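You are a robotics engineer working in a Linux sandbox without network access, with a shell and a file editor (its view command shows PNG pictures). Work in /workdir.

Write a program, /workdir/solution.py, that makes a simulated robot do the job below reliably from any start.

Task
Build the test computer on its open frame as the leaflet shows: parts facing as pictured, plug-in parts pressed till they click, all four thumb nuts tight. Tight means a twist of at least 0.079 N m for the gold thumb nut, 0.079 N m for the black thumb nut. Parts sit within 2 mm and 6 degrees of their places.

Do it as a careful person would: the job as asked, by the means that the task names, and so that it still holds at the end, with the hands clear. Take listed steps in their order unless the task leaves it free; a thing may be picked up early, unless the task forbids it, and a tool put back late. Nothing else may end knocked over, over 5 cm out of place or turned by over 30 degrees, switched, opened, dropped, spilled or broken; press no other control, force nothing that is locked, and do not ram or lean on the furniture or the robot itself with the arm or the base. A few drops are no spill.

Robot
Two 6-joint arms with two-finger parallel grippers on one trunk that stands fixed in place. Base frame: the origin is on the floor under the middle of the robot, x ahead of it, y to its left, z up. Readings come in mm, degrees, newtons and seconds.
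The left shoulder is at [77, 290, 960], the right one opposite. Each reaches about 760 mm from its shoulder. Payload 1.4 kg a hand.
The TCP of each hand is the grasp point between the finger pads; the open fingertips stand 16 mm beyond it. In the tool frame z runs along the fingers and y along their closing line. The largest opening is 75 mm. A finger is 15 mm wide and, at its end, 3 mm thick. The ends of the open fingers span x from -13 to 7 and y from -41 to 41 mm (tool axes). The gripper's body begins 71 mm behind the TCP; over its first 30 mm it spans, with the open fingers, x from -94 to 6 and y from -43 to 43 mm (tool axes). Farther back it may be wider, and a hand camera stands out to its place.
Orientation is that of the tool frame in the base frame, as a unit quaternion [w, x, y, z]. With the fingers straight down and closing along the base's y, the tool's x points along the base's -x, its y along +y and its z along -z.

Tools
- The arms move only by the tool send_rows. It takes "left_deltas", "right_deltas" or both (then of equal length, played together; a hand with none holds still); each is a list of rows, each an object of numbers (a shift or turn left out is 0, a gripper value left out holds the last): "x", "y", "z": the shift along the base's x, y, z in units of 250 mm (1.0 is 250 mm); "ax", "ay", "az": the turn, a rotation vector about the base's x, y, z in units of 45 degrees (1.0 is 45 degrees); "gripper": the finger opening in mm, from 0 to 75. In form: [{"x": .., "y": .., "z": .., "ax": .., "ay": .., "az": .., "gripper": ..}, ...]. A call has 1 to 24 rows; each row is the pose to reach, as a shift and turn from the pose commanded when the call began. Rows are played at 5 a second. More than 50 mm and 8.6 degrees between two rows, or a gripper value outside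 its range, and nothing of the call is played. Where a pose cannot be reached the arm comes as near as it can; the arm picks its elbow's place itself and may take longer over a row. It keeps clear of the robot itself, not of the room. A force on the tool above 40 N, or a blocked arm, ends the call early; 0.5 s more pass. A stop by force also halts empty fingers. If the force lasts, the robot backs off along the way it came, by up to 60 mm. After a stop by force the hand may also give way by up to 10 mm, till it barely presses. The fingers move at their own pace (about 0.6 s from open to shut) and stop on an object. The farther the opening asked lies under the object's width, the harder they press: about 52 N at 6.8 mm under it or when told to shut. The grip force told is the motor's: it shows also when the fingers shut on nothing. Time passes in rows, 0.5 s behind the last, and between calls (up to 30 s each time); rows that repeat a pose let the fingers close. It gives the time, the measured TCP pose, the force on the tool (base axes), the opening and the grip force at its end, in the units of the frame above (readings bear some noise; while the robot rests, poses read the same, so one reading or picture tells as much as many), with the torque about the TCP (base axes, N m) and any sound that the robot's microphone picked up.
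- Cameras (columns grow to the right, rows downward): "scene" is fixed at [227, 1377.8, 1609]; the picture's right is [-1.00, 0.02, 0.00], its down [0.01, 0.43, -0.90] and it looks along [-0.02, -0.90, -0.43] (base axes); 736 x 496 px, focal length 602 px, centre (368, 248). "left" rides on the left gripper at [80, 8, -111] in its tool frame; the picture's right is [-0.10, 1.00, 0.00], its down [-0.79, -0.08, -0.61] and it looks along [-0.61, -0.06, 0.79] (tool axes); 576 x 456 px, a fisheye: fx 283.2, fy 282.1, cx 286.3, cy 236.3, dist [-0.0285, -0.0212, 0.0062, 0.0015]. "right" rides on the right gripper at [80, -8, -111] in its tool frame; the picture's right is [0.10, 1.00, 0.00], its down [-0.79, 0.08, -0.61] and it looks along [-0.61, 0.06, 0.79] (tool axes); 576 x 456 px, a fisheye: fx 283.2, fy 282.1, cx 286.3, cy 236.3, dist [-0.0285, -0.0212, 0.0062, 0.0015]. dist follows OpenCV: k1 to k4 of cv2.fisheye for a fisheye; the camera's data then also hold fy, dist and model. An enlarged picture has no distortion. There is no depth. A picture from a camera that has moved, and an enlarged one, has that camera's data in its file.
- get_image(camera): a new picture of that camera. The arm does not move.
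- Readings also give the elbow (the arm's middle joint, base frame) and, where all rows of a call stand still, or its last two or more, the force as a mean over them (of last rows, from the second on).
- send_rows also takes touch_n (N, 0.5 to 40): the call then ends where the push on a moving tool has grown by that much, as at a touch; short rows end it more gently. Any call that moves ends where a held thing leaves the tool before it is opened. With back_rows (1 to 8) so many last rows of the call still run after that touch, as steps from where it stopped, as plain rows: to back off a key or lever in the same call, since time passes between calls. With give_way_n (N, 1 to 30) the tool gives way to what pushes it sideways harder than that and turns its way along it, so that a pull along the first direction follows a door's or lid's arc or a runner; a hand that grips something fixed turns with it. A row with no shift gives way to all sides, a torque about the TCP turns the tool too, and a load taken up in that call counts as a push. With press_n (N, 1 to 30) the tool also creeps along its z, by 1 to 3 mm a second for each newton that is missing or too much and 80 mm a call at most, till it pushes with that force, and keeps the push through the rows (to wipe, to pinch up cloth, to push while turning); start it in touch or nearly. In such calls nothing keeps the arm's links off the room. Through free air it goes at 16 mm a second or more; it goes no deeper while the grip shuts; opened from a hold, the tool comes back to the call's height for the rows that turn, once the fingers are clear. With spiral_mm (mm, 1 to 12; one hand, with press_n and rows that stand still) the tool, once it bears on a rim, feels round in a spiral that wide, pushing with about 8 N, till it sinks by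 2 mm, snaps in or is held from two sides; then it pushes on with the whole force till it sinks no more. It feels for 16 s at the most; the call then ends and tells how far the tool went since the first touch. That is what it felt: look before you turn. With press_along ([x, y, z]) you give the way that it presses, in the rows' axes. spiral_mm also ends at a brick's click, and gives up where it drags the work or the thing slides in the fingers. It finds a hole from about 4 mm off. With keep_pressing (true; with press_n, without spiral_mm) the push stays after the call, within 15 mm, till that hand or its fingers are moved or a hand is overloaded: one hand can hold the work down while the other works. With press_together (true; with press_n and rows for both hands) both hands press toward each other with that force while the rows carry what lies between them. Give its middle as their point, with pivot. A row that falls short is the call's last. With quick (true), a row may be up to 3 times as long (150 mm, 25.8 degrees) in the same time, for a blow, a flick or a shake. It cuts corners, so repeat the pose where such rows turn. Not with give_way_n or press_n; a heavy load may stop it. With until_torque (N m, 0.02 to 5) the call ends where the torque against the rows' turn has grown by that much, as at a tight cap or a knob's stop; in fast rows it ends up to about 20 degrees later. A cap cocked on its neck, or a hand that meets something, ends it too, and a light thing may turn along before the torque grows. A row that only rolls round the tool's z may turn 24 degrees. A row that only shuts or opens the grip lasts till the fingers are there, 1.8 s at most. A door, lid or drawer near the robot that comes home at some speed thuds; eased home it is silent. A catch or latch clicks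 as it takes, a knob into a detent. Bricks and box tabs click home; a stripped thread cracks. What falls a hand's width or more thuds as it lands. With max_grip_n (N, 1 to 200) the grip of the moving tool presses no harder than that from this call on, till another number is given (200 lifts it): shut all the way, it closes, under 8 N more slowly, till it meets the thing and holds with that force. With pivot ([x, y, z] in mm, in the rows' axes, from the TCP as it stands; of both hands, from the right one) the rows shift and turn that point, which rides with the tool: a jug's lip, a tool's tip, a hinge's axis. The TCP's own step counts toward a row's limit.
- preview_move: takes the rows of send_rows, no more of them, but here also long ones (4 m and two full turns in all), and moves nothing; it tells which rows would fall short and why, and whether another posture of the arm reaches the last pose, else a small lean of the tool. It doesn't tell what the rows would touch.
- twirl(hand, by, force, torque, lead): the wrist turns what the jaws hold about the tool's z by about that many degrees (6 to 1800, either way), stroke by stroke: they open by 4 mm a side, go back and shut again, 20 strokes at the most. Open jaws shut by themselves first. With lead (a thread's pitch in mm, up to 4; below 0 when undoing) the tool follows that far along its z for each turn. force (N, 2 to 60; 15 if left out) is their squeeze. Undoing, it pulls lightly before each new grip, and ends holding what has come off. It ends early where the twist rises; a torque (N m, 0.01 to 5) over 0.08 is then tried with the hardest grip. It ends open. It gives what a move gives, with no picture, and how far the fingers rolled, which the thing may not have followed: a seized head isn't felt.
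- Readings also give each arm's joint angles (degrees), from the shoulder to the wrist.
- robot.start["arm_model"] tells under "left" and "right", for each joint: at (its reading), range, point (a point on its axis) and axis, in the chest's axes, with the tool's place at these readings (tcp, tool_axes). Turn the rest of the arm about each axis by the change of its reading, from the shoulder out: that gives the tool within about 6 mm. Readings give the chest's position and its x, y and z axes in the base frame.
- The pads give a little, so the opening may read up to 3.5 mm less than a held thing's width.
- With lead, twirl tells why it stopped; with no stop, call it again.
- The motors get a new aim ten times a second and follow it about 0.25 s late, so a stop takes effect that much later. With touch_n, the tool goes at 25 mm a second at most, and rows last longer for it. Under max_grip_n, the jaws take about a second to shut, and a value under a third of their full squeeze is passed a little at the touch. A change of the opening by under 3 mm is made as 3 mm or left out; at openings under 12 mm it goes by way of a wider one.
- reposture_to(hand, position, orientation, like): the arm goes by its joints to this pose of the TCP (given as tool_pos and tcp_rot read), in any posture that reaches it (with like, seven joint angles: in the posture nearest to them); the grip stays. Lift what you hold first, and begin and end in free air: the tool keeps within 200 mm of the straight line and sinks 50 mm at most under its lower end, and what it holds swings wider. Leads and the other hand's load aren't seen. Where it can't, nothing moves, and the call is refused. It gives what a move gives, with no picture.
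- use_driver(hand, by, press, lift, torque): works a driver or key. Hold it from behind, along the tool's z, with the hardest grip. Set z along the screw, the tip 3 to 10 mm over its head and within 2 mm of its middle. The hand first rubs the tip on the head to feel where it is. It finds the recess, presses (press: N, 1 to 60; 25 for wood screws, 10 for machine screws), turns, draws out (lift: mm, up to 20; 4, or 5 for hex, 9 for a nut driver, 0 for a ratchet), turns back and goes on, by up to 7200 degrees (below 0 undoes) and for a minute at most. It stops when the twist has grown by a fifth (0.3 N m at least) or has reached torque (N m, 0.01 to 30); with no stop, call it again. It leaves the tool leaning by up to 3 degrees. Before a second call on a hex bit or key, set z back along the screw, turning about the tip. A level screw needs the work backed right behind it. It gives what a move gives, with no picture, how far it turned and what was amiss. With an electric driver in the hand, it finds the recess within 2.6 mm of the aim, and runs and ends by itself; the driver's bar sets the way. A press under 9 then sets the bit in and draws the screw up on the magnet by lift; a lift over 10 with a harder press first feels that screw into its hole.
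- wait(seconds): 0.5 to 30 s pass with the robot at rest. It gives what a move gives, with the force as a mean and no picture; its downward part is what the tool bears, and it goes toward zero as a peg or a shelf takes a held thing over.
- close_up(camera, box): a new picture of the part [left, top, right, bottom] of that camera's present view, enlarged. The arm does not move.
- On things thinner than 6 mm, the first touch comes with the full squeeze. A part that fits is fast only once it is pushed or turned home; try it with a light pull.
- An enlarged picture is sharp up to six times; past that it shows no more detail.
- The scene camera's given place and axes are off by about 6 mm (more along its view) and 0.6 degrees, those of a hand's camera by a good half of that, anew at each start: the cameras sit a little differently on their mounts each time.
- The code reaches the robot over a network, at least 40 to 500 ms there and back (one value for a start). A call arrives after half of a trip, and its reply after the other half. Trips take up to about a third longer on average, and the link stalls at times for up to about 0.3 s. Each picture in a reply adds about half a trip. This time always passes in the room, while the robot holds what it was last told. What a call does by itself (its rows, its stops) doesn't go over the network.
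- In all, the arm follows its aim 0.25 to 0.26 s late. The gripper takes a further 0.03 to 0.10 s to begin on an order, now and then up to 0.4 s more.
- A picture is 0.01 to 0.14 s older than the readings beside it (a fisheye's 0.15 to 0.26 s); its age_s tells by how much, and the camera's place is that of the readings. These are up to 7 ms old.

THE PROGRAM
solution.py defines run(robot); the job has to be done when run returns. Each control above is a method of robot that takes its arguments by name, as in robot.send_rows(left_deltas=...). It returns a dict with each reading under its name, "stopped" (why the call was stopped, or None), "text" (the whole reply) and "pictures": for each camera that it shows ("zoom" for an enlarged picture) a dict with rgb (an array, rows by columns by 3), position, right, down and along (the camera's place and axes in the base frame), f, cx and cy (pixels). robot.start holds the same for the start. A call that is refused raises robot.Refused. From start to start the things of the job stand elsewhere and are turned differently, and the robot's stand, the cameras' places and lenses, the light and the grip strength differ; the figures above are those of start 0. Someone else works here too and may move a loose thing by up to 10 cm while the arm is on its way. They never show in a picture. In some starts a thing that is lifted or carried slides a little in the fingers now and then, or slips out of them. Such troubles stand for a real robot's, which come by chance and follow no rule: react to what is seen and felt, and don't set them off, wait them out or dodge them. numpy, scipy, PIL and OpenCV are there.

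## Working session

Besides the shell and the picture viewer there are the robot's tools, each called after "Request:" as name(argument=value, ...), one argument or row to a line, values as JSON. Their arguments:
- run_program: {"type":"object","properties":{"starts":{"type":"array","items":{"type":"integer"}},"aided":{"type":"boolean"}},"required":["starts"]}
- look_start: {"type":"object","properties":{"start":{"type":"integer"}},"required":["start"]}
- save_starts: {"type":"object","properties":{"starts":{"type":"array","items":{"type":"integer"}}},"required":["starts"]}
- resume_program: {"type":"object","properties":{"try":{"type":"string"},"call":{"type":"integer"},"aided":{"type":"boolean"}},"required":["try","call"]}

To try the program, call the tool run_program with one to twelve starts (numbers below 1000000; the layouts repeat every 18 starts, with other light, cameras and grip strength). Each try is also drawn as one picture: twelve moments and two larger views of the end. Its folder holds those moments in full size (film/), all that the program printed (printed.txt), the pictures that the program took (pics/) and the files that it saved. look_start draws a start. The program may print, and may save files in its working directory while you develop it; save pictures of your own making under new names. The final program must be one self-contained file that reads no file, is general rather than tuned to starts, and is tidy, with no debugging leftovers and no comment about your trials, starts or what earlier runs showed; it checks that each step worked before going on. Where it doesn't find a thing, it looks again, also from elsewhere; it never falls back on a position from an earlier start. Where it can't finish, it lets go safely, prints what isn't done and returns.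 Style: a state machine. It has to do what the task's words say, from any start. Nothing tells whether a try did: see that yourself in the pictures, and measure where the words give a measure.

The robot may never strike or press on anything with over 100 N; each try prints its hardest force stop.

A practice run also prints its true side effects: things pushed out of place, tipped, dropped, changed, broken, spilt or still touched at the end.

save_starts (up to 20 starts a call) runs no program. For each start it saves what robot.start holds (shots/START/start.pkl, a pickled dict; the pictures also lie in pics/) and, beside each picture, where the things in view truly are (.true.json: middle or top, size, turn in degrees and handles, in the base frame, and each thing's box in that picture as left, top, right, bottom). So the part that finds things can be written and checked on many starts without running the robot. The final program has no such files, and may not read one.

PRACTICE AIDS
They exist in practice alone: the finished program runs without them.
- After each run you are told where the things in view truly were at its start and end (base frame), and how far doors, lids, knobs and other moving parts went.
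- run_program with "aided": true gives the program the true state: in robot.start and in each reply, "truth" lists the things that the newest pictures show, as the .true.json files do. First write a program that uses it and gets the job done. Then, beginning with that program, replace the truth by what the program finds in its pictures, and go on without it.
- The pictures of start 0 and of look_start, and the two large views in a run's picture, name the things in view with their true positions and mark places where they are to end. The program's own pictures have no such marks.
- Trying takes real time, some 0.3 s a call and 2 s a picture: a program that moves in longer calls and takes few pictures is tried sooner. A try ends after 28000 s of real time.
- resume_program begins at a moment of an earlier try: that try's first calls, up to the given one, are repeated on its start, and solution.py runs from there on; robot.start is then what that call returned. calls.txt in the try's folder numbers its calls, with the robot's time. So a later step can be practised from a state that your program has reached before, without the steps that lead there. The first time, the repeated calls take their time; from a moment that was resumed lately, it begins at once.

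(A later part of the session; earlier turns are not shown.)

```bash
cd /workdir && cat src/j_job.py
```

```text
# ------------------------------------------------------------------- the job

class Job:
    """The build as a state machine. Each state is a method that gives the name of the next one."""

    PATIENCE, PRESSES = 12, 6  # mishaps allowed for one step, presses for one fit
    ENDURANCE = 7200.0  # seconds

    def __init__(self, robot):
        self.robot, self.scene = robot, Scene(robot)
        self.skills = Skills(self.scene)
        self.planner, self.arms = self.skills.planner, self.scene.arms
        self.steps = seats(self.scene.computer)
        self.goal = self.thing = self.move = self.hand = self.berth = self.failed = None
        self.pulls, self.lookouts, self.coaxings, self.examinations, self.start_afresh = 8, -1, 0, 0, False
        self.state, self.troubles, self.searches = "survey", 0, 0
        self.shunned, self.set_aside, self.pressed_again = [], [], []

    def advance(self):
        if max(arm.reply.get("t", 0.0) for arm in self.arms) > self.ENDURANCE:
            self.state = "finish"
        try:
            self.state = getattr(self, self.state)()
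        except Exception as trouble:
            print(f"Trouble in '{self.state}': {trouble}")
            trace("why", trouble, (Trouble, self.robot.Refused))
            self.troubles, self.failed = self.troubles + 1, self.state
            self.state = "recover" if self.troubles < self.PATIENCE else "finish"

    def survey(self):
        for arm in self.arms:
            self.skills.park(arm)
        for arm, outlook in itertools.product(self.arms, OUTLOOKS):
            self.skills.look_from(arm, outlook, first=True)
        return "choose"

    def choose(self):
        """Takes up the next step of the leaflet, once the frame stands within easy reach."""
        if self.loosened():
            return "press_again"
        if not self.steps:
            return "finish"
        self.goal = self.steps[0]
        if self.scene.computer.local is None or (self.searches < 3 and self.strays()):
            return "search"
        acquainted = len(self.scene.placed()) == len(self.scene.things) and all(arm.oriented for arm in self.arms)
        if self.lookouts < 2 * len(NOOKS) - 1 and not acquainted:
            return "search"
        if any(arm.load and (self.start_afresh or not self.pulls and arm.load.name != self.goal.name) for arm in self.arms):
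            self.goal = Aside(None)
            return self.decide([])
        self.start_afresh = False
        if self.pulls:
            return "arrange"
        litter = [thing for thing in self.scene.litter() if thing.name != self.goal.name]
        if litter and self.troubles < 4 and not any(arm.load for arm in self.arms):
            self.goal = Aside(None)
            return self.decide(litter)
        things = [thing for thing in self.scene.named(self.goal.name) if thing.local is not None]
        for thing in things:
            if thing.hand is None and not (thing.certain or lies_flat(thing) or self.examinations > 6):
                self.thing = thing
                return "examine"
            if thing.hand is None and gap(thing.pose, self.skills.place(self.goal))[0] < 9 + self.goal.rim * self.goal.plugged:
                self.thing = thing
                if self.goal.screwed or self.goal.fast:
                    return "accept" if self.goal.fast else "tighten"
                self.goal.align(thing)
                across, heights = self.skills.miss(thing, self.goal)
                if self.goal.plugged and self.goal.holds(norm(across), *heights) and self.goal.presses < self.PRESSES:
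                    return "press"
        return self.decide(things) if things else "search"

    def unclicked(self):
        """How many of the fitted plug-in parts have not clicked, or have popped out again."""
        return sum(seat.plugged for seat in self.scene.fitted) - self.scene.ear.clicks

    def loosened(self):
        """Whether a fitted part has popped out and the hands are free to see to it."""
        free = self.scene.computer.local is not None and not any(arm.load for arm in self.arms)
        return free and self.scene.ear.popped is not None and self.unclicked() > 0 and len(self.pressed_again) < 10

    def strays(self):
        """The things that have gone missing since they were seen."""
        return [thing for thing in self.scene.things if thing.local is None and thing.last is not None]

    def decide(self, things):
        """Plans for the one of some things that is easiest to bring to the goal."""
        held = [arm.load for arm in self.arms if arm.load is not None]
        moves = [(self.planner.plan(thing, self.goal, self.shunned), thing) for thing in held or things]
        self.move, self.thing = min(moves, key=lambda entry: entry[0].cost if entry[0] else np.inf)
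        trace("choose", self.thing.name, *((self.move.action, self.move.arm.side, self.move.cost, self.move.opening, (self.move.place @ self.move.grasp)[:3, 2], self.move.place[:3, 3]) if self.move else ()))
        return self.move.action if self.move else "shed" if held else "coax"

    def arrange(self):
        """Clears the way for the frame and plans the next pull at it."""
        computer = self.scene.computer
        self.berth = self.planner.berth() if self.berth is None else self.berth
        lane = self.planner.lane(self.berth, 22.0)
        things = [thing for thing in self.scene.placed() if thing is not computer and self.scene.is_loose(thing)
                  and lane.distance(apply(thing.pose, thing.shape.corners)).min() <= (-22.0 if thing.shape.radius > 40 else 0.0)]
        if self.planner.remoteness(computer.pose, self.berth) > (25.0 if self.berth[0, 3] < 460 else 12.0) or any(arm.load for arm in self.arms):
            if things and self.troubles < 3 or any(arm.load for arm in self.arms):
                self.goal = Aside(Relief([(lane, pose()), *self.planner.reserved()]))
                return self.decide(things)
            self.move = self.planner.pull(self.berth)
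            trace("pull", gap(computer.pose, self.berth), *((self.move.arm.side, self.move.shift, self.move.grasp[:3, 3]) if self.move else ()))
            if self.move is not None:
                self.pulls -= 1
                return "draw"
        self.pulls = 0
        return "choose"

    def draw(self):
        self.skills.draw(self.move)
        return "choose"

    def search(self):
        """Looks round for what is missing: first where a thing was last, then from another place each time."""
        self.searches += 1
        if self.searches > 44:
            raise Trouble(f"no {self.goal.name} is to be seen")
        if self.strays() and self.searches % 12 in (1, 2):
            self.skills.look_over(self.strays()[0], (0, 50, -50)[self.searches % 3])
        else:
            self.lookouts += 1
            rounds, k = divmod(self.lookouts // 2, len(NOOKS + OUTLOOKS))
            (x, y, z), yaw, pitch = (NOOKS + OUTLOOKS)[k]
            self.skills.look_from(self.arms[self.lookouts % 2], ((x, y - 25 * (rounds % 3), z), yaw + 15 * (rounds % 3), pitch))
        return "choose"

    def examine(self):
        """Finds out which way round the fan stands."""
        self.examinations += 1
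        self.skills.examine(self.thing, (30, 0, -30)[self.examinations % 3])
        return "choose"

    def coax(self):
        """Plans for a thing that no grasp fits."""
        self.coaxings += 1
        self.move = Coaxer(self.planner, self.shunned).plan(self.thing) if self.thing.hand is None and self.coaxings < 40 else None
        if self.move is None:
            return "make_room"
        trace("coax", self.thing.name, self.move.action, self.move.arm.side, self.move.cost, self.move.opening, self.move.shift, self.move.place[:3, 3])
        return self.move.action

    def make_room(self):
        """Sets aside the nearest part that hems a thing in."""
        def apart(other):
            return other.shape.distance(apply(inverse(other.pose) @ self.thing.pose, self.thing.shape.corners)).min()

        others = [other for other in self.scene.placed() if other not in (self.thing, self.scene.computer, *self.set_aside)]
        for other in sorted(others, key=apart) if self.thing.hand is None else ():
            self.move = self.planner.plan(other, Aside(None), self.shunned) if apart(other) < 45 else None
            if self.move is not None:
                self.thing = other
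                self.set_aside.append(other)
                return "pick"
        raise Trouble(f"the {self.thing.name} cannot be got hold of")

    def drag(self):
        self.skills.drag(self.move, self.thing)
        return "take_stock"

    def shove(self):
        self.skills.shove(self.move, self.thing)
        return "take_stock"

    def take_stock(self):
        """Shuns a hold with which a thing has not slid as it should."""
        aim = apply(self.move.place, self.thing.shape.middle)
        if self.thing.local is not None and norm((self.thing.middle - aim)[:2]) > max(0.6 * norm(self.move.shift), 8.0):
            self.shunned.append((self.move.arm, self.move.grasp))
        return "choose"

    def tip_up(self):
        self.skills.tip_up(self.move, self.thing)
        return "choose"

    def pick(self):
        self.skills.pick(self.move, self.thing)
        return "choose"

    def put_down(self):
        self.skills.put_down(self.move)
        return "choose"

    def shed(self):
        self.skills.shed(next(arm for arm in self.arms if arm.load))
        return "choose"

    def hand_over(self):
        self.skills.hand_over(self.move, self.thing)
        return "choose"

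    def deliver(self):
        if isinstance(self.goal, Aside):
            return "put_down"
        self.goal.local, self.hand = inverse(self.scene.computer.pose) @ self.move.place, self.move.arm
        if self.goal.screwed:
            self.skills.fasten(self.move, self.goal)
            return "tighten"
        self.goal.presses = 0
        self.skills.fit(self.move, self.goal)
        return "check"

    def tighten(self):
        self.hand = self.skills.tighten(self.thing, self.goal)
        return "check"

    def check(self):
        """A part is done when it is seen in its place and, if it is to, has clicked or got tight."""
        seat = self.goal
        across, low, high = self.skills.inspect(self.hand, self.thing, seat)
        if seat.plugged and not seat.fast and seat.holds(across, low, high) and seat.presses < self.PRESSES:
            weak = seat.forces and seat.hardest < max(seat.forces)
            if seat.name == "fan" and seat.presses == 2:
                self.thing.certain = False
                return "choose"
            return "refit" if weak and low > 4.0 and seat.presses < 2 else "press"
        if not seat.fast and (across > 2.0 or high > min(2.0, 0.52 * seat.rim) or low + high > seat.rim):
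            if across == np.inf:
                self.thing.forget()
            raise Trouble(f"the {self.thing.name} does not sit right")
        return "accept"

    def accept(self):
        self.skills.join(self.thing, self.steps.pop(0))
        self.troubles, self.searches, self.coaxings, self.shunned, self.set_aside = 0, 0, 0, [], []
        return "choose"

    def refit(self):
        self.goal.presses += 1
        self.move = self.planner.plan(self.thing, self.goal)
        if self.move is not None:
            self.hand = self.move.arm
            self.skills.refit(self.move, self.thing, self.goal)
        return "check" if self.thing.local is not None else "choose"

    def press(self):
        if self.loosened():
            return "press_again"
        try:
            self.hand = self.skills.press(self.thing, self.goal)
        finally:
            self.goal.presses += 1
        return "check"

    def press_again(self):
        """Presses the fitted part that is most likely the one that has popped out."""
        def unlikeliness(seat):
            top = apply(self.skills.place(seat), self.scene.fitted[seat].kind.crown)
            return norm(top - self.scene.ear.popped) + 60.0 * self.pressed_again.count(seat)

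        seat = min((seat for seat in self.scene.fitted if seat.plugged), key=unlikeliness)
        seat.presses = min(self.pressed_again.count(seat), 2)
        self.pressed_again.append(seat)
        self.skills.press_again(seat)
        if self.unclicked() <= 0:
            self.pressed_again = []
        return "choose"

    def recover(self):
        """Gets the hands clear and has the next try go another way."""
        if self.move is not None and self.failed in ("pick", "hand_over", "draw"):
            self.shunned.append((self.move.arm, self.move.grasp))
        for arm in self.arms:
            self.skills.get_clear(arm)
            with contextlib.suppress(self.robot.Refused):
                arm.restate()
        self.start_afresh = self.troubles % 2 == 0
        if any(arm.load and not self.scene.look_at(arm, arm.load, SLIDING, SLIPPED, 0.33 + 0.12 * self.start_afresh) for arm in self.arms):
            return "shed"
        lying = self.thing is not None and self.thing.local is not None and self.thing.hand is None
        return "review" if lying and self.failed in ("pick", "drag", "shove", "tip_up", "make_room") else "choose"

    def review(self):
        """Looks what a mishap has done to a thing and its neighbours. A small thing that nothing fits is made out afresh."""
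        self.scene.distrust(self.thing.middle)
        if self.failed == "make_room" and self.thing.shape.radius < 20:
            self.thing.forget()
        self.skills.look_over(self.thing, (0, 40, -40)[self.troubles % 3])
        stubborn = self.failed == "pick" and self.troubles % 3 == 0 and self.thing.local is not None
        return "coax" if stubborn and self.scene.is_loose(self.thing) else "choose"

    def finish(self):
        """Leaves the hands empty and clear of everything."""
        for arm in sorted(self.arms, key=lambda arm: arm.load is None):
                if self.steps:
                    self.skills.get_clear(arm)
                if arm.load is not None:
                    self.skills.lay_down(arm)
                self.skills.park(arm)
        for step in self.steps:
            print(f"Not done: the {step.name}")
        if self.unclicked() > 0:
            print(f"Not done: {self.unclicked()} of the plug-in parts sit in their sockets but were not heard to click home")


def run(robot):
    job = Job(robot)
    while job.state is not None:
        job.advance()
```

```bash
cd /workdir && sed -n 1,330p src/h_plan.py; cat /tmp/t.py; cat dev/ck.py
```

```text
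# ------------------------------------------------------------------ clearance

def sheet(corners, step):
    """Points spread over a quadrilateral."""
    a, b, c, d = np.array(corners, float)
    rows = np.linspace(0, 1, math.ceil(max(norm(d - a), norm(c - b)) / step) + 1)
    ends = [(a + share * (d - a), b + share * (c - b)) for share in rows]
    return np.vstack([np.linspace(first, last, math.ceil(norm(last - first) / step) + 1) for first, last in ends])


def skin(solid, step):
    """Points spread over the sides of a solid."""
    under, over = np.split(solid.corners, 2)
    sides = [(under[k - 1], under[k], over[k], over[k - 1]) for k in range(len(under))]
    points = np.vstack([sheet(side, step) for side in sides + ([under, over] if len(under) == 4 else [])])
    return points[spaced(points, range(len(points)), step / 2, len(points))]


class Glove:
    """Points on a shut hand, with the way each moves as it opens and the extra margin that it needs."""

    def __init__(self):
        groups = []
        for side in (1, -1):
            for k, (first, second) in enumerate(zip(FINGER_LEVELS, FINGER_LEVELS[1:])):
                for face in (2, 3):
                    corners = [(x, side * ring[face], ring[0]) for ring, xs in ((first, (first[1], 6.6)), (second, (6.6, second[1])))
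                               for x in xs]
                    groups.append((sheet(corners, 5.0 + 5 * k), side, k * (face - 2)))
            groups.append((sheet([(x, side * 25, z) for x, z in ((-94, -52), (7, -52), (7, -66), (-94, -66))], 14), side, 2))
        groups += [(skin(solid, 20.0), 0, 3) for solid in hand_body()]
        self.points = np.vstack([points for points, _, _ in groups])
        self.sides = np.concatenate([np.full(len(points), side) for points, side, _ in groups])
        self.extras = np.concatenate([np.full(len(points), extra) for points, _, extra in groups])
        self.few = np.unique(np.r_[ConvexHull(self.points + np.outer(self.sides, (0, 15, 0))).vertices])
        self.basis = np.c_[self.points, np.ones(len(self.points)), self.sides / 2].T.astype(np.float32)

    def at(self, tools, openings, chosen=slice(None)):
        frames = np.concatenate([tools[:, :3], tools[:, :3, 1:2] * openings[:, None, None]], 2, dtype=np.float32)
        basis = self.basis[:, chosen]
        return (frames.reshape(-1, 5) @ basis).reshape(len(tools), 3, basis.shape[1]).swapaxes(1, 2)


GLOVE = Glove()


class Relief:
    """The heights of a scene on a millimetre grid, widened by growing margins."""

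    CORNER, SIZE = np.array([150, -750]), np.array([850, 1500])
    WIDER, HIGHER = (1, 3, 5, 8, 12, 17), np.array([0.6, 1.0, 1.2, 4.0, 8.0, 12.0])
    GAPS = np.array([2.7, 4.7, 6.7])

    def __init__(self, things, base=None):
        self.plain = np.full(self.SIZE, BENCH_TOP - 200, np.float32) if base is None else base.plain.copy()
        for shape, frame in things:
            for solid in shape.solids:
                self.stamp(solid, frame)

    def maps(self):
        maps, heights = [], self.plain
        for step in range(1, self.WIDER[-1] + 1):
            heights = cv2.dilate(heights, cv2.getStructuringElement(cv2.MORPH_RECT if step % 2 else cv2.MORPH_CROSS, (3, 3)))
            if step in self.WIDER:
                maps.append(heights + np.float32(self.HIGHER[len(maps)]))
        return np.stack(maps)

    def stamp(self, solid, frame):
        corners = apply(frame, solid.corners)[:, :2] - self.CORNER
        low, high = (np.clip(limit, 0, self.SIZE).astype(int) for limit in (corners.min(0), corners.max(0) + 2))
        normals = solid.normals @ frame[:3, :3].T
        offsets = solid.offsets + normals @ frame[:3, 3] + 0.5 * np.hypot(normals[:, 0], normals[:, 1])
        x, y = (np.arange(a, b) + corner for a, b, corner in zip(low, high, self.CORNER))
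        rise = np.where(np.abs(normals[:, 2]) < 1e-5, 1e-5, normals[:, 2])
        bounds = (offsets - np.multiply.outer(x, normals[:, 0])[:, None] - np.multiply.outer(y, normals[:, 1])) / rise
        top, bottom = bounds[..., rise > 0].min(-1), bounds[..., rise < 0].max(-1)
        patch = self.plain[low[0]:high[0], low[1]:high[1]]
        np.maximum(patch, np.where(top >= bottom, top, -np.inf), out=patch)

    @classmethod
    def cells(cls, points):
        x, y = (np.clip(points[..., k] + float(0.5 - cls.CORNER[k]), 0, float(cls.SIZE[k] - 1)).astype(np.int32) for k in (0, 1))
        return x * int(cls.SIZE[1]) + y

    def spaces(self, low, high):
        """For each cell, the distance to the nearest one whose height over the bench lies outside a range."""
        inside = (self.plain > BENCH_TOP + low) & (self.plain < BENCH_TOP + high)
        return cv2.distanceTransform(inside.astype(np.uint8), cv2.DIST_L2, 5)

    def heights(self, points):
        return self.plain.take(self.cells(points))

    def lowered(self, kind, frames, ray):
        """Poses moved along a ray until they touch the ground."""
        frames, points = frames.copy(), placed(frames, kind.skin)
        for way in (ray / ray[2], ray / ray[2], UP):
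            shifts = np.outer((self.heights(points) - points[..., 2]).max(1), way)
            frames[:, :3, 3] += shifts
            points += shifts[:, None]
        return frames

    def clear(self, points, margins):
        layers = np.minimum(margins, len(self.WIDER) - 1).astype(np.int32) * self.plain.size
        return (points[..., 2] >= self.maps.take(self.cells(points) + layers)).all(-1)

    def under(self, motors):
        """Whether it stays below the wrist's housings."""
        points = motors[..., None, :] + np.array([(16, 0, -23), (-16, 0, -23), (0, 16, -23), (0, -16, -23)])
        return (points[..., 2] >= self.maps[-1].take(self.cells(points))).all((-1, -2))

    def room(self, tools, widths, grades=3):
        """For each hand pose, the widest of the finger gaps that is clear from above; -1 for none."""
        room, left = np.full(len(tools), -1), np.arange(len(tools))
        for grade, finger_gap in enumerate(self.GAPS[:grades]):
            for chosen in (GLOVE.few, slice(None)):
                fits = [self.clear(GLOVE.at(tools[part], np.minimum(widths[part] + 2 * finger_gap, 75), chosen),
                                   GLOVE.extras[chosen] + grade) for part in np.array_split(left, len(left) // 300 + 1)]
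                left = left[np.concatenate(fits)]
            room[left] = grade
        return room


# --------------------------------------------------------------------- grasps

STAND_OFF = 55.0


def backed(distance):
    """The step of a hand back along its fingers."""
    return pose((0, 0, -distance))


class Grasps:
    """Tool poses in a thing's own frame, with the widths that the fingers meet, a cost and the widest finger gap for each."""

    def __init__(self, frames, widths, costs, rooms=None):
        self.frames, self.widths, self.costs = np.array(frames), np.array(widths, float), np.array(costs, float)
        self.rooms = np.full(len(self.costs), 2) if rooms is None else np.array(rooms)

    def some(self, chosen):
        return Grasps(self.frames[chosen], self.widths[chosen], self.costs[chosen], self.rooms[chosen])


def grasps_at(pinch, kind):
    """Frame, width and cost of the ways to put the pads on two faces."""
    face, half = pinch.face, pinch.size / 2
    pad = np.array([(x, z) for z in np.arange(0.5, 27, 1.0) for x in np.arange(6.1, -5.9 - 0.87 * z, -1.0)])
    anchors = [np.zeros(2)] + [sign * half * axis * 0.7 for axis in np.eye(2)[half > 26] for sign in (1, -1)]
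    for anchor, angle in itertools.product(anchors, np.radians(np.arange(0, 360, 15))):
        way = np.array([math.sin(angle), -math.cos(angle)])
        behind = (half + np.sign(way) * anchor) / (np.abs(way) + 1e-9)
        entry = int(behind[1] <= behind[0])
        for bite, flip in itertools.product(pinch.bites, (1, -1)):
            axes = np.c_[np.cross(flip * pinch.across, way @ face), flip * pinch.across, way @ face]
            tip = anchor + way * ((bite - 6.3 * abs(way[1 - entry])) / abs(way[entry]) - behind[entry])
            touching = tip + np.outer(pad[:, 0], face @ axes[:, 0]) - np.outer(pad[:, 1], way)
            touching = touching[(np.abs(touching) <= half).all(1)]
            if bite < pinch.size[entry] + 3 and len(touching) >= 30:
                arm = norm(face @ (kind.centre - pinch.middle) - touching.mean(0))
                cost = (36 + 0.12 * arm * min(kind.weight, 4.0) + 0.5 * arm) / math.sqrt(min(len(touching), 300)) - 2.0
                yield pose(pinch.middle + (tip - TIP * way) @ face, axes), pinch.width, cost + pinch.cost


def own_rooms(shape, frames, widths):
    """For each grasp, the widest of the finger gaps with which the hand slips over a shape; -1 for none."""
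    rooms = np.full(len(frames), -1)
    for grade, finger_gap in enumerate(Relief.GAPS):
        good = np.flatnonzero(rooms == grade - 1)
        for back in (0, 12, 26, 45):
            points = GLOVE.at(frames[good] @ backed(back), np.minimum(widths[good] + 2 * finger_gap, 75))
            owner, spot = np.nonzero(((points > shape.low - 8) & (points < shape.high + 8)).all(-1))
            touch = [shape.distance(points[owner[part], spot[part]]) < 0.4 + 2.0 * GLOVE.extras[spot[part]]
                     for part in np.array_split(np.arange(len(owner)), len(owner) // 5000 + 1)]
            good = np.delete(good, owner[np.concatenate(touch)])
        rooms[good] = grade
    return rooms


@functools.lru_cache(maxsize=None)
def grasps_of(kind):
    """The grasps that the hand can slip over the thing along its fingers."""
    grasps = Grasps(*zip(*(grasp for pinch in kind.pinches for grasp in grasps_at(pinch, kind))))
    grasps.rooms = own_rooms(kind.shape, grasps.frames, grasps.widths)
    return grasps.some(grasps.rooms >= 0)


def one_grasp(kind, frame, width):
    return Grasps([frame], [width], [0.0], np.maximum(own_rooms(kind.shape, frame[None], np.array([width])), 0))


def crowding(grasps):
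    """For all pairs of grasps, a cost for the two hands' closeness; infinite where they would meet."""
    grid, corner, step = hand_field()
    result, extras = np.zeros((len(grasps.frames),) * 2), GLOVE.extras[::3]
    points = GLOVE.at(grasps.frames, grasps.widths + 14, slice(None, None, 3))
    for k, (frame, width) in enumerate(zip(grasps.frames, grasps.widths)):
        local = apply(inverse(frame), points)
        local[..., 1] = np.abs(local[..., 1]) - (width / 2 + 7) * (local[..., 2] > -66)
        cells = np.clip(np.rint((local - corner) / step), 0, np.array(grid.shape) - 1).astype(int)
        spare = grid[tuple(np.moveaxis(cells, -1, 0))] - 7.0 - 3.0 * extras
        result[k] = np.where(spare.min(1) > 0, np.maximum(16.0 - spare[:, extras == 3].min(1), 0) / 5, np.inf)
    return result + result.T


@functools.lru_cache(maxsize=None)
def hand_field():
    """Distances from a shut hand on a grid."""
    corner, step = np.array([-140.0, -60.0, -240.0]), 4.0
    cells = np.stack(np.meshgrid(np.arange(72), np.arange(40), np.arange(76), indexing="ij"), -1)
    shape = hand_shape(0.0)
    return np.array([shape.distance(corner + step * layer.reshape(-1, 3)) for layer in cells]).reshape(72, 40, 76), corner, step


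# ---------------------------------------------------------------------- routes

SHALLOWER = np.array([0.0, 1.5, 3.0])


class Move:
    """What to do next with a thing: the arm, its grasp, the thing's pose and the opening to come or go with."""

    def __init__(self, action, arm, grasp, width, place, opening, cost, shift=None):
        self.action, self.arm, self.grasp, self.width = action, arm, grasp, width
        self.place, self.opening, self.cost, self.shift = place, opening, cost, shift


def towed(thing, point, shift, steps=6):
    """The poses of a thing on the bench while one of its points is moved along."""
    frames, frame, gyration = [], thing.pose, 0.57 * thing.shape.radius
    for k in range(steps):
        arm = (point + k * shift / steps - apply(frame, thing.kind.centre)) * (1, 1, 0)
        swing = math.degrees(np.cross(arm, shift / steps)[2] / (arm @ arm + gyration ** 2))
        frame = shifted(turned_about(frame, point + k * shift / steps, rz(swing)), shift / steps)
        frames.append(frame)
    return np.array(frames)


def lies_flat(fan):
    return abs(fan.pose[2, 0]) > 0.7


def off_trunk(tools):
    """Whether the wrist and the camera keep away from the robot's body."""
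    return (placed(tools, np.array([-WRIST_TO_TCP, (95.0, 0.0, -120.0)]))[..., 0] > (170, 200)).all(-1)


class Planner:
    """Finds the cheapest way to bring a thing to a goal, regrasping it on the bench or in the air where needed."""

    REGRASP, HANDOVER = 12.0, 10.0

    def __init__(self, scene):
        self.scene, self.arms = scene, scene.arms

    def reach_costs(self, arm, tools, relief):
        """How awkward tool poses are for an arm; infinite where it can't take them."""
        q = arm.calibration.roughly(tools)
        room = leeway(q)
        good = (room > 1.0) & off_trunk(tools)
        good[good] = relief.under(arm.chain.motors(tools[good], q[good]))
        return np.where(good, 16.0 / (np.maximum(room, 0) + 2.0) + (np.maximum(60.0 - q[..., 2], 0) / 14) ** 2, np.inf)

    def standing_costs(self, grasps, places, relief, upright=1.0, care=1.0, steep=0.4):
        """Cost and finger room for each place, arm and grasp, for a thing that is taken or left from above."""
        tools = places[:, None] @ grasps.frames
        costs = np.full((len(places), 2, len(grasps.frames)), np.inf)
        where = np.nonzero(tools[..., 2, 2] < -steep)
        tools = tools[where]
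        above = tools.copy()
        above[:, 2, 3] += 25.0
        spare = np.array([arm.calibration.leeway(above) for arm in self.arms])
        reach = np.where(spare > -2, [self.reach_costs(arm, tools, relief) for arm in self.arms] + 0.4 * np.maximum(4 - spare, 0), np.inf)
        room = np.full(len(tools), -1)
        useful = np.isfinite(reach).any(0)
        room[useful] = np.minimum(relief.room(tools[useful], grasps.widths[where[1]][useful]), grasps.rooms[where[1]][useful])
        tilt = np.degrees(np.arccos(-np.maximum(tools[:, 2, 2], -1)))
        costs[where[0], :, where[1]] = (care * reach + np.array([2.5, 0.8, 0.0, np.inf])[room] + upright * (tilt / 35) ** 2
                                        + (upright - 1) * (tilt / 35) ** 4).T
        rooms = np.zeros((len(places), len(grasps.frames)), int)
        rooms[where] = room
        return costs, rooms

    def taking_costs(self, grasps, places, relief, whole):
        """The same for a hand that comes and goes along its fingers. whole: the scene with the thing itself."""
        costs, rooms = self.standing_costs(grasps, places, relief, steep=0.12)
        place, index = np.nonzero(np.isfinite(costs).any(1))
        tools = places[place] @ grasps.frames[index] @ backed(STAND_OFF)
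        free = (whole.room(tools, grasps.widths[index] + 2 * Relief.GAPS[rooms[place, index]], 1) >= 0) & off_trunk(tools)
        q = np.array([arm.calibration.roughly(tools) for arm in self.arms])
        free = free & (leeway(drawn_in(q)) > 0) & (q[..., 2] > STRAIGHT + 3.0)
        costs[place, :, index] += np.where(free, 0.3 * np.maximum(LEAST_BEND - q[..., 2], 0.0), np.inf).T
        return costs, rooms

    def free_spots(self, relief, radius, banned=None):
        """Bare places on the mat and the trays with room for a thing: some near each arm and some near both."""
        heights = relief.plain if banned is None else np.maximum(relief.plain, banned.plain)
        space = sum(cv2.distanceTransform((np.abs(heights - floor) < 1.0).astype(np.uint8), cv2.DIST_L2, 5)[::10, ::10]
                    for floor in (BENCH_TOP, BENCH_TOP + 4.0))
        inland = relief.spaces(-1.0, np.inf)[::10, ::10]
        cells = np.argwhere((space > radius + 10) & (inland > radius + 24))
        points = np.c_[cells * 10 + Relief.CORNER, heights[::10, ::10][tuple(cells.T)]]
        distances = [np.linalg.norm(points[:, :2] - arm.chain.base[:2], axis=1) for arm in self.arms]
        roominess = (3.0 * np.minimum(space - radius, 35) + 1.5 * np.minimum(inland - radius, 130))[tuple(cells.T)]
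        chosen = [spaced(points, np.argsort(1.5 * np.abs(distance - 380) - roominess + 0.25 * np.abs(points[:, 1])), 60.0, count)
                  for distance, count in zip([*distances, np.maximum(*distances)], (4, 4, 3))]
        return points[np.unique(np.concatenate(chosen)).astype(int)]

    def bench_places(self, kind, relief, rests, banned=None):
        spots = self.free_spots(relief, 0.8 * kind.shape.radius, banned)
        return np.array([pose(spot, rz(yaw)) @ rest for spot in spots for rest in rests for yaw in range(0, 360, 45)]).reshape(-1, 4, 4)

    def air_places(self, kind):
        """Poses for handing a thing over, far enough in from the bench's edge for it to land there if it slips."""
        count, x = 400, np.clip(apply(self.scene.bench.pose, (BENCH_X[0] + 105, 0, 0))[0], 370, 470)
        random = np.random.default_rng(1)
        places = np.tile(np.eye(4), (count, 1, 1))
        places[:, :3, :3] = Rotation.random(count, random_state=1).as_matrix()
        middles = random.uniform((x, -50, 935), (x + 70, 50, 965), (count, 3))
        places[:, :3, 3] = middles - places[:, :3, :3] @ kind.shape.middle
        return places

    def air_costs(self, grasps, places, relief):
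        """Cost for each place, arm and grasp of holding a thing in the air with the hand on its own side."""
        tools = places[:, None] @ grasps.frames
        costs = np.full((len(places), 2, len(grasps.frames)), np.inf)
        for k, arm in enumerate(self.arms):
            where = np.nonzero((tools[..., 2, 2] < -0.15) & (arm.chain.mirror * tools[..., 1, 2] < -0.1))
exec(open('/workdir/dev/ck.py').read())
np.set_printoptions(precision=0,suppress=True,linewidth=170)
for run in ('068_start145','068_start143','068_start159'):
  for l in open('/workdir/runs/%s/printed.txt'%run):
    m=re.match(r'== checkpoint (\d+) (deliver|check|press|refit) (memory|button|power|card|fan|drive)',l)
    if not m or (run!='068_start145' and m[3]!='memory'): continue
    job=ck(run,int(m[1]))
    if job.state!=m[2]: continue
    C=job.scene.computer.pose; nuts=[np.array([-78,y,22.2]) for y in (-38,78)]
    if m[2]=='deliver': tool=job.skills.place(job.goal)@job.move.grasp; op=job.move.opening; arm=job.move.arm
    elif m[2]=='press': arm,fr,op,_=job.planner.prod(job.thing,job.skills.place(job.goal),0); tool=job.skills.place(job.goal)@fr
    else: continue
    L=inverse(C)@tool; P=GLOVE.at(L[None],np.array([float(op)]))[0]
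    d=[np.hypot(np.maximum(np.hypot(*(P-n)[:,:2].T)-6.8,0),np.maximum(P[:,2]-37,0)).min() for n in nuts]
    print(run[-3:],m[1],m[2],m[3],arm.side,'tcp',L[:3,3],'z',(L[:3,2]*10),'x',L[:3,0]*10,'op',round(op),'dist',np.array(d))
# offline checkpoint loading: exec(open('dev/ck.py').read()); job=ck('037',171)
import glob,sys,pickle
exec(''.join(open(f).read() for f in sorted(glob.glob('/workdir/src/*.py'))))
exec(open('/workdir/dev/trace.py').read()); exec(open('/workdir/dev/harness.py').read()); TR['dir']='/tmp'
class _R: start={}; Refused=type('Refused',(Exception,),{})
def ck(run,call): return restore(_R(),run,call)[1]
exec(open('/workdir/dev/tools.py').read())
import json
def loadpic(run,name):
    d=json.load(open('/workdir/runs/%s/pics/%s.json'%(run,name))); d['rgb']=np.array(Image.open('/workdir/runs/%s/pics/%s.png'%(run,name)).convert('RGB')); return d
def pics(run): return sorted((os.path.basename(f)[:-5] for f in glob.glob('/workdir/runs/%s/pics/*.json'%run) if 'true' not in f),key=lambda n:int(n.split('_')[0]))
```

```bash
cd /workdir && grep -n "HOLE_SPREAD\b\|BOARD_ON_FRAME\|PLATE_TOP =\|CPU_AT\|STUD_SPREAD\|CRADLE_AT\|FINGER_LEVELS =\|^TIP\|STUDS =" src/[a-e]*.py | head -20; sed -n '/^def board_model/,/^def /p;/^def memory_model/,/^def /p;/^def nut_model/,/^def /p;/^def frame_model/,/^def /p' src/d_models.py; ls -ld --time-style=full-iso runs/069_start177 runs/07*; ls -l --time-style=full-iso runs/070* | head -20; head -5 runs/069_start177/calls.txt; grep -n "Trouble\|== checkpoint" runs/068_start145/printed.txt | sed -n 1,200p | cut -c1-110 | tail -75; cat runs/069_start17[27]/printed.txt
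```

```text
src/d_models.py:7:TIP = 16.0
src/d_models.py:8:FINGER_LEVELS = ((TIP, -5.9, 0.1, 2.8), (-11.3, -29.7, 0.9, 7.6), (-52.0, -65.4, 3.5, 24.5))
src/d_models.py:36:CPU_AT, STUD_SPREAD, HOLE_SPREAD = (16.0, -12.0), 42.0, 78.0
src/d_models.py:48:    x, y = CPU_AT
src/d_models.py:61:        solids += threaded_stud(x, y + side * STUD_SPREAD, (0, 5.9, 19.6), (110, 112, 110), 8.6, 0)
src/d_models.py:65:                       rod(end * HOLE_SPREAD, side * HOLE_SPREAD, 9.5, (0, 0.05), SILVER),
src/d_models.py:66:                       rod(end * HOLE_SPREAD, side * HOLE_SPREAD, 4.6, (0, 0.08), (85, 88, 85))]
src/d_models.py:83:                   rod(0, side * STUD_SPREAD, 4.7, (-0.03, 7.03), (50, 22, 20))]
src/d_models.py:87:PLATE_TOP, BOARD_ON_FRAME = 10.6, (0.0, 20.0, 22.2)
src/d_models.py:88:STUDS = [(x, BOARD_ON_FRAME[1] + y) for x in (-HOLE_SPREAD, HOLE_SPREAD) for y in (-HOLE_SPREAD, HOLE_SPREAD)]
src/d_models.py:152:CRADLE_AT = (-34.0, 0.0, 28.0)
src/d_models.py:156:    x = CRADLE_AT[0]
def board_model():
    """Origin: the middle of the top face."""
    x, y = CPU_AT
    solids = [box((-85, 85), (-85, 85), (-1.6, 0), GREEN), box((61.5, 85.4), (-59.7, 44.2), (0, 28.2), SILVER),
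              box(span(x, 41), span(y, 41), (0, 2.9), WHITE), box(span(x, 32.8), span(y, 32.8), (0, 3), (105, 94, 62)),
              prism([(x - 20.6, y + 20.6), (x - 13.4, y + 20.6), (x - 20.6, y + 13.4)], (0, 5.1), (150, 58, 50)),
              *well(-13, 53, (26.5, 26.5), (0, 4.8), 3, BLACK, BEVEL), box(span(-13, 25), span(53, 25), (0, 1), GREY),
              *well(16, 76, (91.8, 8.3), (0, 10.3), 3, BLUE, BEVEL), box(span(16, 90), span(76, 6), (0, 1), BLUE),
              *well(-4, -76, (56.8, 14.8), (0, 10.9), 3.1, WHITE, BEVEL), box(span(-4, 55), span(-76, 12), (0, 1), WHITE)]
    solids += [box(span(53.1, 7.3), span(-44 + 11 * k, 7.3), (0, 4.2), GREY) for k in range(7)]
    solids += [rod(36 + 9 * k, 55, 6.4, (0, 7.9), SILVER, sides=10) for k in range(3)]
    for slot in (-44, -63):
        solids += well(slot, 0, (8.3, 139.7), (0, 6.9), 3, BLACK, BEVEL)
        solids.append(box(span(slot, 6), span(0, 138), (0, 1), PITCH))
    for side in (1, -1):
        solids += threaded_stud(x, y + side * STUD_SPREAD, (0, 5.9, 19.6), (110, 112, 110), 8.6, 0)
        solids.append(wall(span(x, 46.8), span(y + side * 21.9, 3), (0, 5.5), WHITE, (0, -side), BEVEL))
        for end in (1, -1):
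            solids += [wall(span(x + end * 21.9, 3), span(y + side * 17.2, 12.4), (0, 5.5), WHITE, (-end, 0), BEVEL),
                       rod(end * HOLE_SPREAD, side * HOLE_SPREAD, 9.5, (0, 0.05), SILVER),
                       rod(end * HOLE_SPREAD, side * HOLE_SPREAD, 4.6, (0, 0.08), (85, 88, 85))]
    return Shape(solids)


def processor_model():
def frame_model():
    """Origin: on the bench under the middle of the plate."""
    arc = np.radians(np.linspace(0, 90, 4))
    arc = 8 * np.c_[np.cos(arc), np.sin(arc)]
    outline = np.vstack([arc @ rz(90 * k)[:2, :2].T + np.multiply(corner, (92, 112))
                         for k, corner in enumerate(((1, 1), (-1, 1), (-1, -1), (1, -1)))])
    z = PLATE_TOP
    solids = [prism(outline, (4.6, z), PLATE), box((-88, 88), (-108, 108), (0, 4.6), None, sharp=False),
              *well(35, -101, (76.8, 13.9), (z, z + 22), 3, (170, 94, 44), BEVEL),
              box(span(35, 75), span(-101, 12), (z, z + 1), (80, 46, 28)),
              *well(-62, -99, (22.7, 22.7), (z, z + 5.2), 3, WHITE, BEVEL)]
    for x, y in STUDS:
        solids += threaded_stud(x, y, (z, z + 10, z + 19.3), BRASS, 9.8, 30)
    return Shape(solids)


def nut_model(knurl, top):
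def nut_model(knurl, top):
    return Shape([rod(0, 0, 13.55, (0, 13.55), knurl), rod(0, 0, (13.55, 10.1), (13.55, 14.85), top),
                  rod(0, 0, 4.5, (-0.02, 1), PITCH, sides=10)])


def heat_sink_model():
def memory_model():
    section = [(-3.4, 7), (3.4, 7), (3.4, 31.7), (2.3, 32.8), (-2.3, 32.8), (-3.4, 31.7)]
    return Shape([Solid(*(level(section, y)[:, [0, 2, 1]] for y in (-66.3, 66.3)), (94, 72, 140)),
                  box((-0.8, 0.8), (-66.5, 66.5), (0, 7), CONTACTS), box((-3.6, 3.6), (34.2, 64.5), (27.8, 32.9), SNOW),
                  box((-3.5, 0), (10.1, 51.4), (12.2, 26.6), SNOW)])


def power_model():
drwxr-xr-x 4 agent agent  4096 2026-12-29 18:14:46.334396127 +0000 runs/069_start177
drwxr-xr-x 4 agent agent  4096 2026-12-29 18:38:25.070332413 +0000 runs/070_start145
drwxr-xr-x 4 agent agent 12288 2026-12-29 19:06:25.158256963 +0000 runs/071_start145
total 1824
-rw-r--r-- 1 agent agent   10360 1970-01-01 00:00:00.000000000 +0000 calls.txt
drwxr-xr-x 2 agent agent    4096 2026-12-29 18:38:25.062332414 +0000 film
-rw-r--r-- 1 agent agent 1499585 1970-01-01 00:00:00.000000000 +0000 film.png
-rw-r--r-- 1 agent agent   61307 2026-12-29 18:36:02.435094504 +0000 m110.jpg
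-rw-r--r-- 1 agent agent   47273 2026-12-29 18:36:02.537064751 +0000 m111.jpg
drwxr-xr-x 2 agent agent    4096 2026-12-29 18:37:56.074918564 +0000 pics
-rw-r--r-- 1 agent agent    2516 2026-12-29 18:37:56.094333715 +0000 printed.txt
-rw-r--r-- 1 agent agent  225833 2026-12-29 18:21:09.967432728 +0000 solution.py
1 2.8 s send_rows
2 6.1 s send_rows
3 8.9 s send_rows
4 9.3 s get_image
5 10.2 s close_up
437:== checkpoint 444 deliver processor t=1027 real=1230
446:== checkpoint 454 check processor t=1047 real=1255
450:== checkpoint 456 accept processor t=1049 real=1258
452:== checkpoint 456 pick contact frame t=1049 real=1258
458:== checkpoint 464 deliver contact frame t=1066 real=1271
469:== checkpoint 476 check contact frame t=1091 real=1299
473:== checkpoint 478 accept contact frame t=1092 real=1301
475:== checkpoint 478 pick heat sink t=1092 real=1301
482:== checkpoint 489 deliver heat sink t=1118 real=1318
501:== checkpoint 505 check heat sink t=1157 real=1381
507:== checkpoint 508 press heat sink t=1158 real=1387
513:== checkpoint 521 check heat sink t=1194 real=1417
517:== checkpoint 523 accept heat sink t=1196 real=1420
519:== checkpoint 523 pick black nut t=1196 real=1427
527:== checkpoint 532 deliver black nut t=1223 real=1447
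536:== checkpoint 543 tighten black nut t=1252 real=1493
548:== checkpoint 568 check black nut t=1346 real=1617
552:== checkpoint 570 accept black nut t=1348 real=1621
554:== checkpoint 570 pick black nut t=1348 real=1628
562:== checkpoint 581 deliver black nut t=1383 real=1657
571:== checkpoint 594 tighten black nut t=1423 real=1718
583:== checkpoint 619 check black nut t=1516 real=1847
587:== checkpoint 621 accept black nut t=1518 real=1850
589:== checkpoint 621 pick power module t=1518 real=1851
596:== checkpoint 632 deliver power module t=1548 real=1871
621:== checkpoint 653 check power module t=1597 real=1968
627:== checkpoint 656 refit power module t=1599 real=1975
638:== checkpoint 672 check power module t=1641 real=2021
642:== checkpoint 674 accept power module t=1642 real=2023
644:== checkpoint 674 pick memory t=1642 real=2025
650:== checkpoint 682 deliver memory t=1661 real=2038
670:== checkpoint 700 check memory t=1704 real=2103
676:== checkpoint 703 accept memory t=1705 real=2108
678:== checkpoint 703 pick memory t=1705 real=2109
689:== checkpoint 717 deliver memory t=1744 real=2132
712:== checkpoint 740 check memory t=1804 real=2237
718:== checkpoint 743 press memory t=1806 real=2247
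725:== checkpoint 756 check memory t=1839 real=2278
729:== checkpoint 758 accept memory t=1841 real=2282
731:== checkpoint 758 coax cooler t=1841 real=2289
733:== checkpoint 758 shove cooler t=1841 real=2296
737:== checkpoint 769 take_stock cooler t=1875 real=2316
739:== checkpoint 769 pick cooler t=1875 real=2329
747:== checkpoint 780 hand_over cooler t=1911 real=2365
756:== checkpoint 796 deliver cooler t=1952 real=2402
772:== checkpoint 813 check cooler t=1991 real=2447
776:== checkpoint 815 accept cooler t=1992 real=2449
778:== checkpoint 815 pick fan t=1992 real=2470
786:== checkpoint 826 deliver fan t=2034 real=2517
795:== checkpoint 837 check fan t=2072 real=2552
799:== checkpoint 839 press fan t=2073 real=2555
805:== checkpoint 851 check fan t=2103 real=2585
809:== checkpoint 853 accept fan t=2105 real=2588
811:== checkpoint 853 pick button t=2105 real=2590
820:== checkpoint 866 put_down button t=2136 real=2610
823:== checkpoint 875 pick button t=2165 real=2635
831:== checkpoint 884 put_down button t=2184 real=2657
834:== checkpoint 893 pick button t=2211 real=2683
841:== checkpoint 903 deliver button t=2230 real=2697
853:== checkpoint 916 check button t=2262 real=2739
857:== checkpoint 918 accept button t=2263 real=2742
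859:== checkpoint 918 pick drive t=2263 real=2742
866:== checkpoint 928 deliver drive t=2289 real=2760
881:== checkpoint 942 check drive t=2321 real=2810
885:== checkpoint 944 accept drive t=2323 real=2813
887:== checkpoint 944 pick card t=2323 real=2819
896:== checkpoint 955 hand_over card t=2351 real=2842
904:== checkpoint 969 put_down card t=2390 real=2882
907:== checkpoint 977 pick card t=2415 real=2910
916:== checkpoint 989 deliver card t=2448 real=2936
940:== checkpoint 1010 check card t=2501 real=3005
946:== checkpoint 1013 press card t=2503 real=3012
955:== checkpoint 1031 check card t=2549 real=3069
959:== checkpoint 1033 accept card t=2550 real=3072
960:== checkpoint 1033 finish card t=2550 real=3073
Trouble in 'check': the contact frame does not sit right
Trouble in 'check': the contact frame does not sit right
Trouble in 'check': the contact frame does not sit right
Trouble in 'check': the contact frame does not sit right
Trouble in 'deliver': the left arm was stopped: stopped in row 7 (left hand): the held thing left the tool; the commanded pose is now the measured one
Trouble in 'pick': the fingers do not get round the memory
Trouble in 'deliver': the right arm was stopped: stopped in row 7 (right hand): the held thing left the tool; the commanded pose is now the measured one
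```

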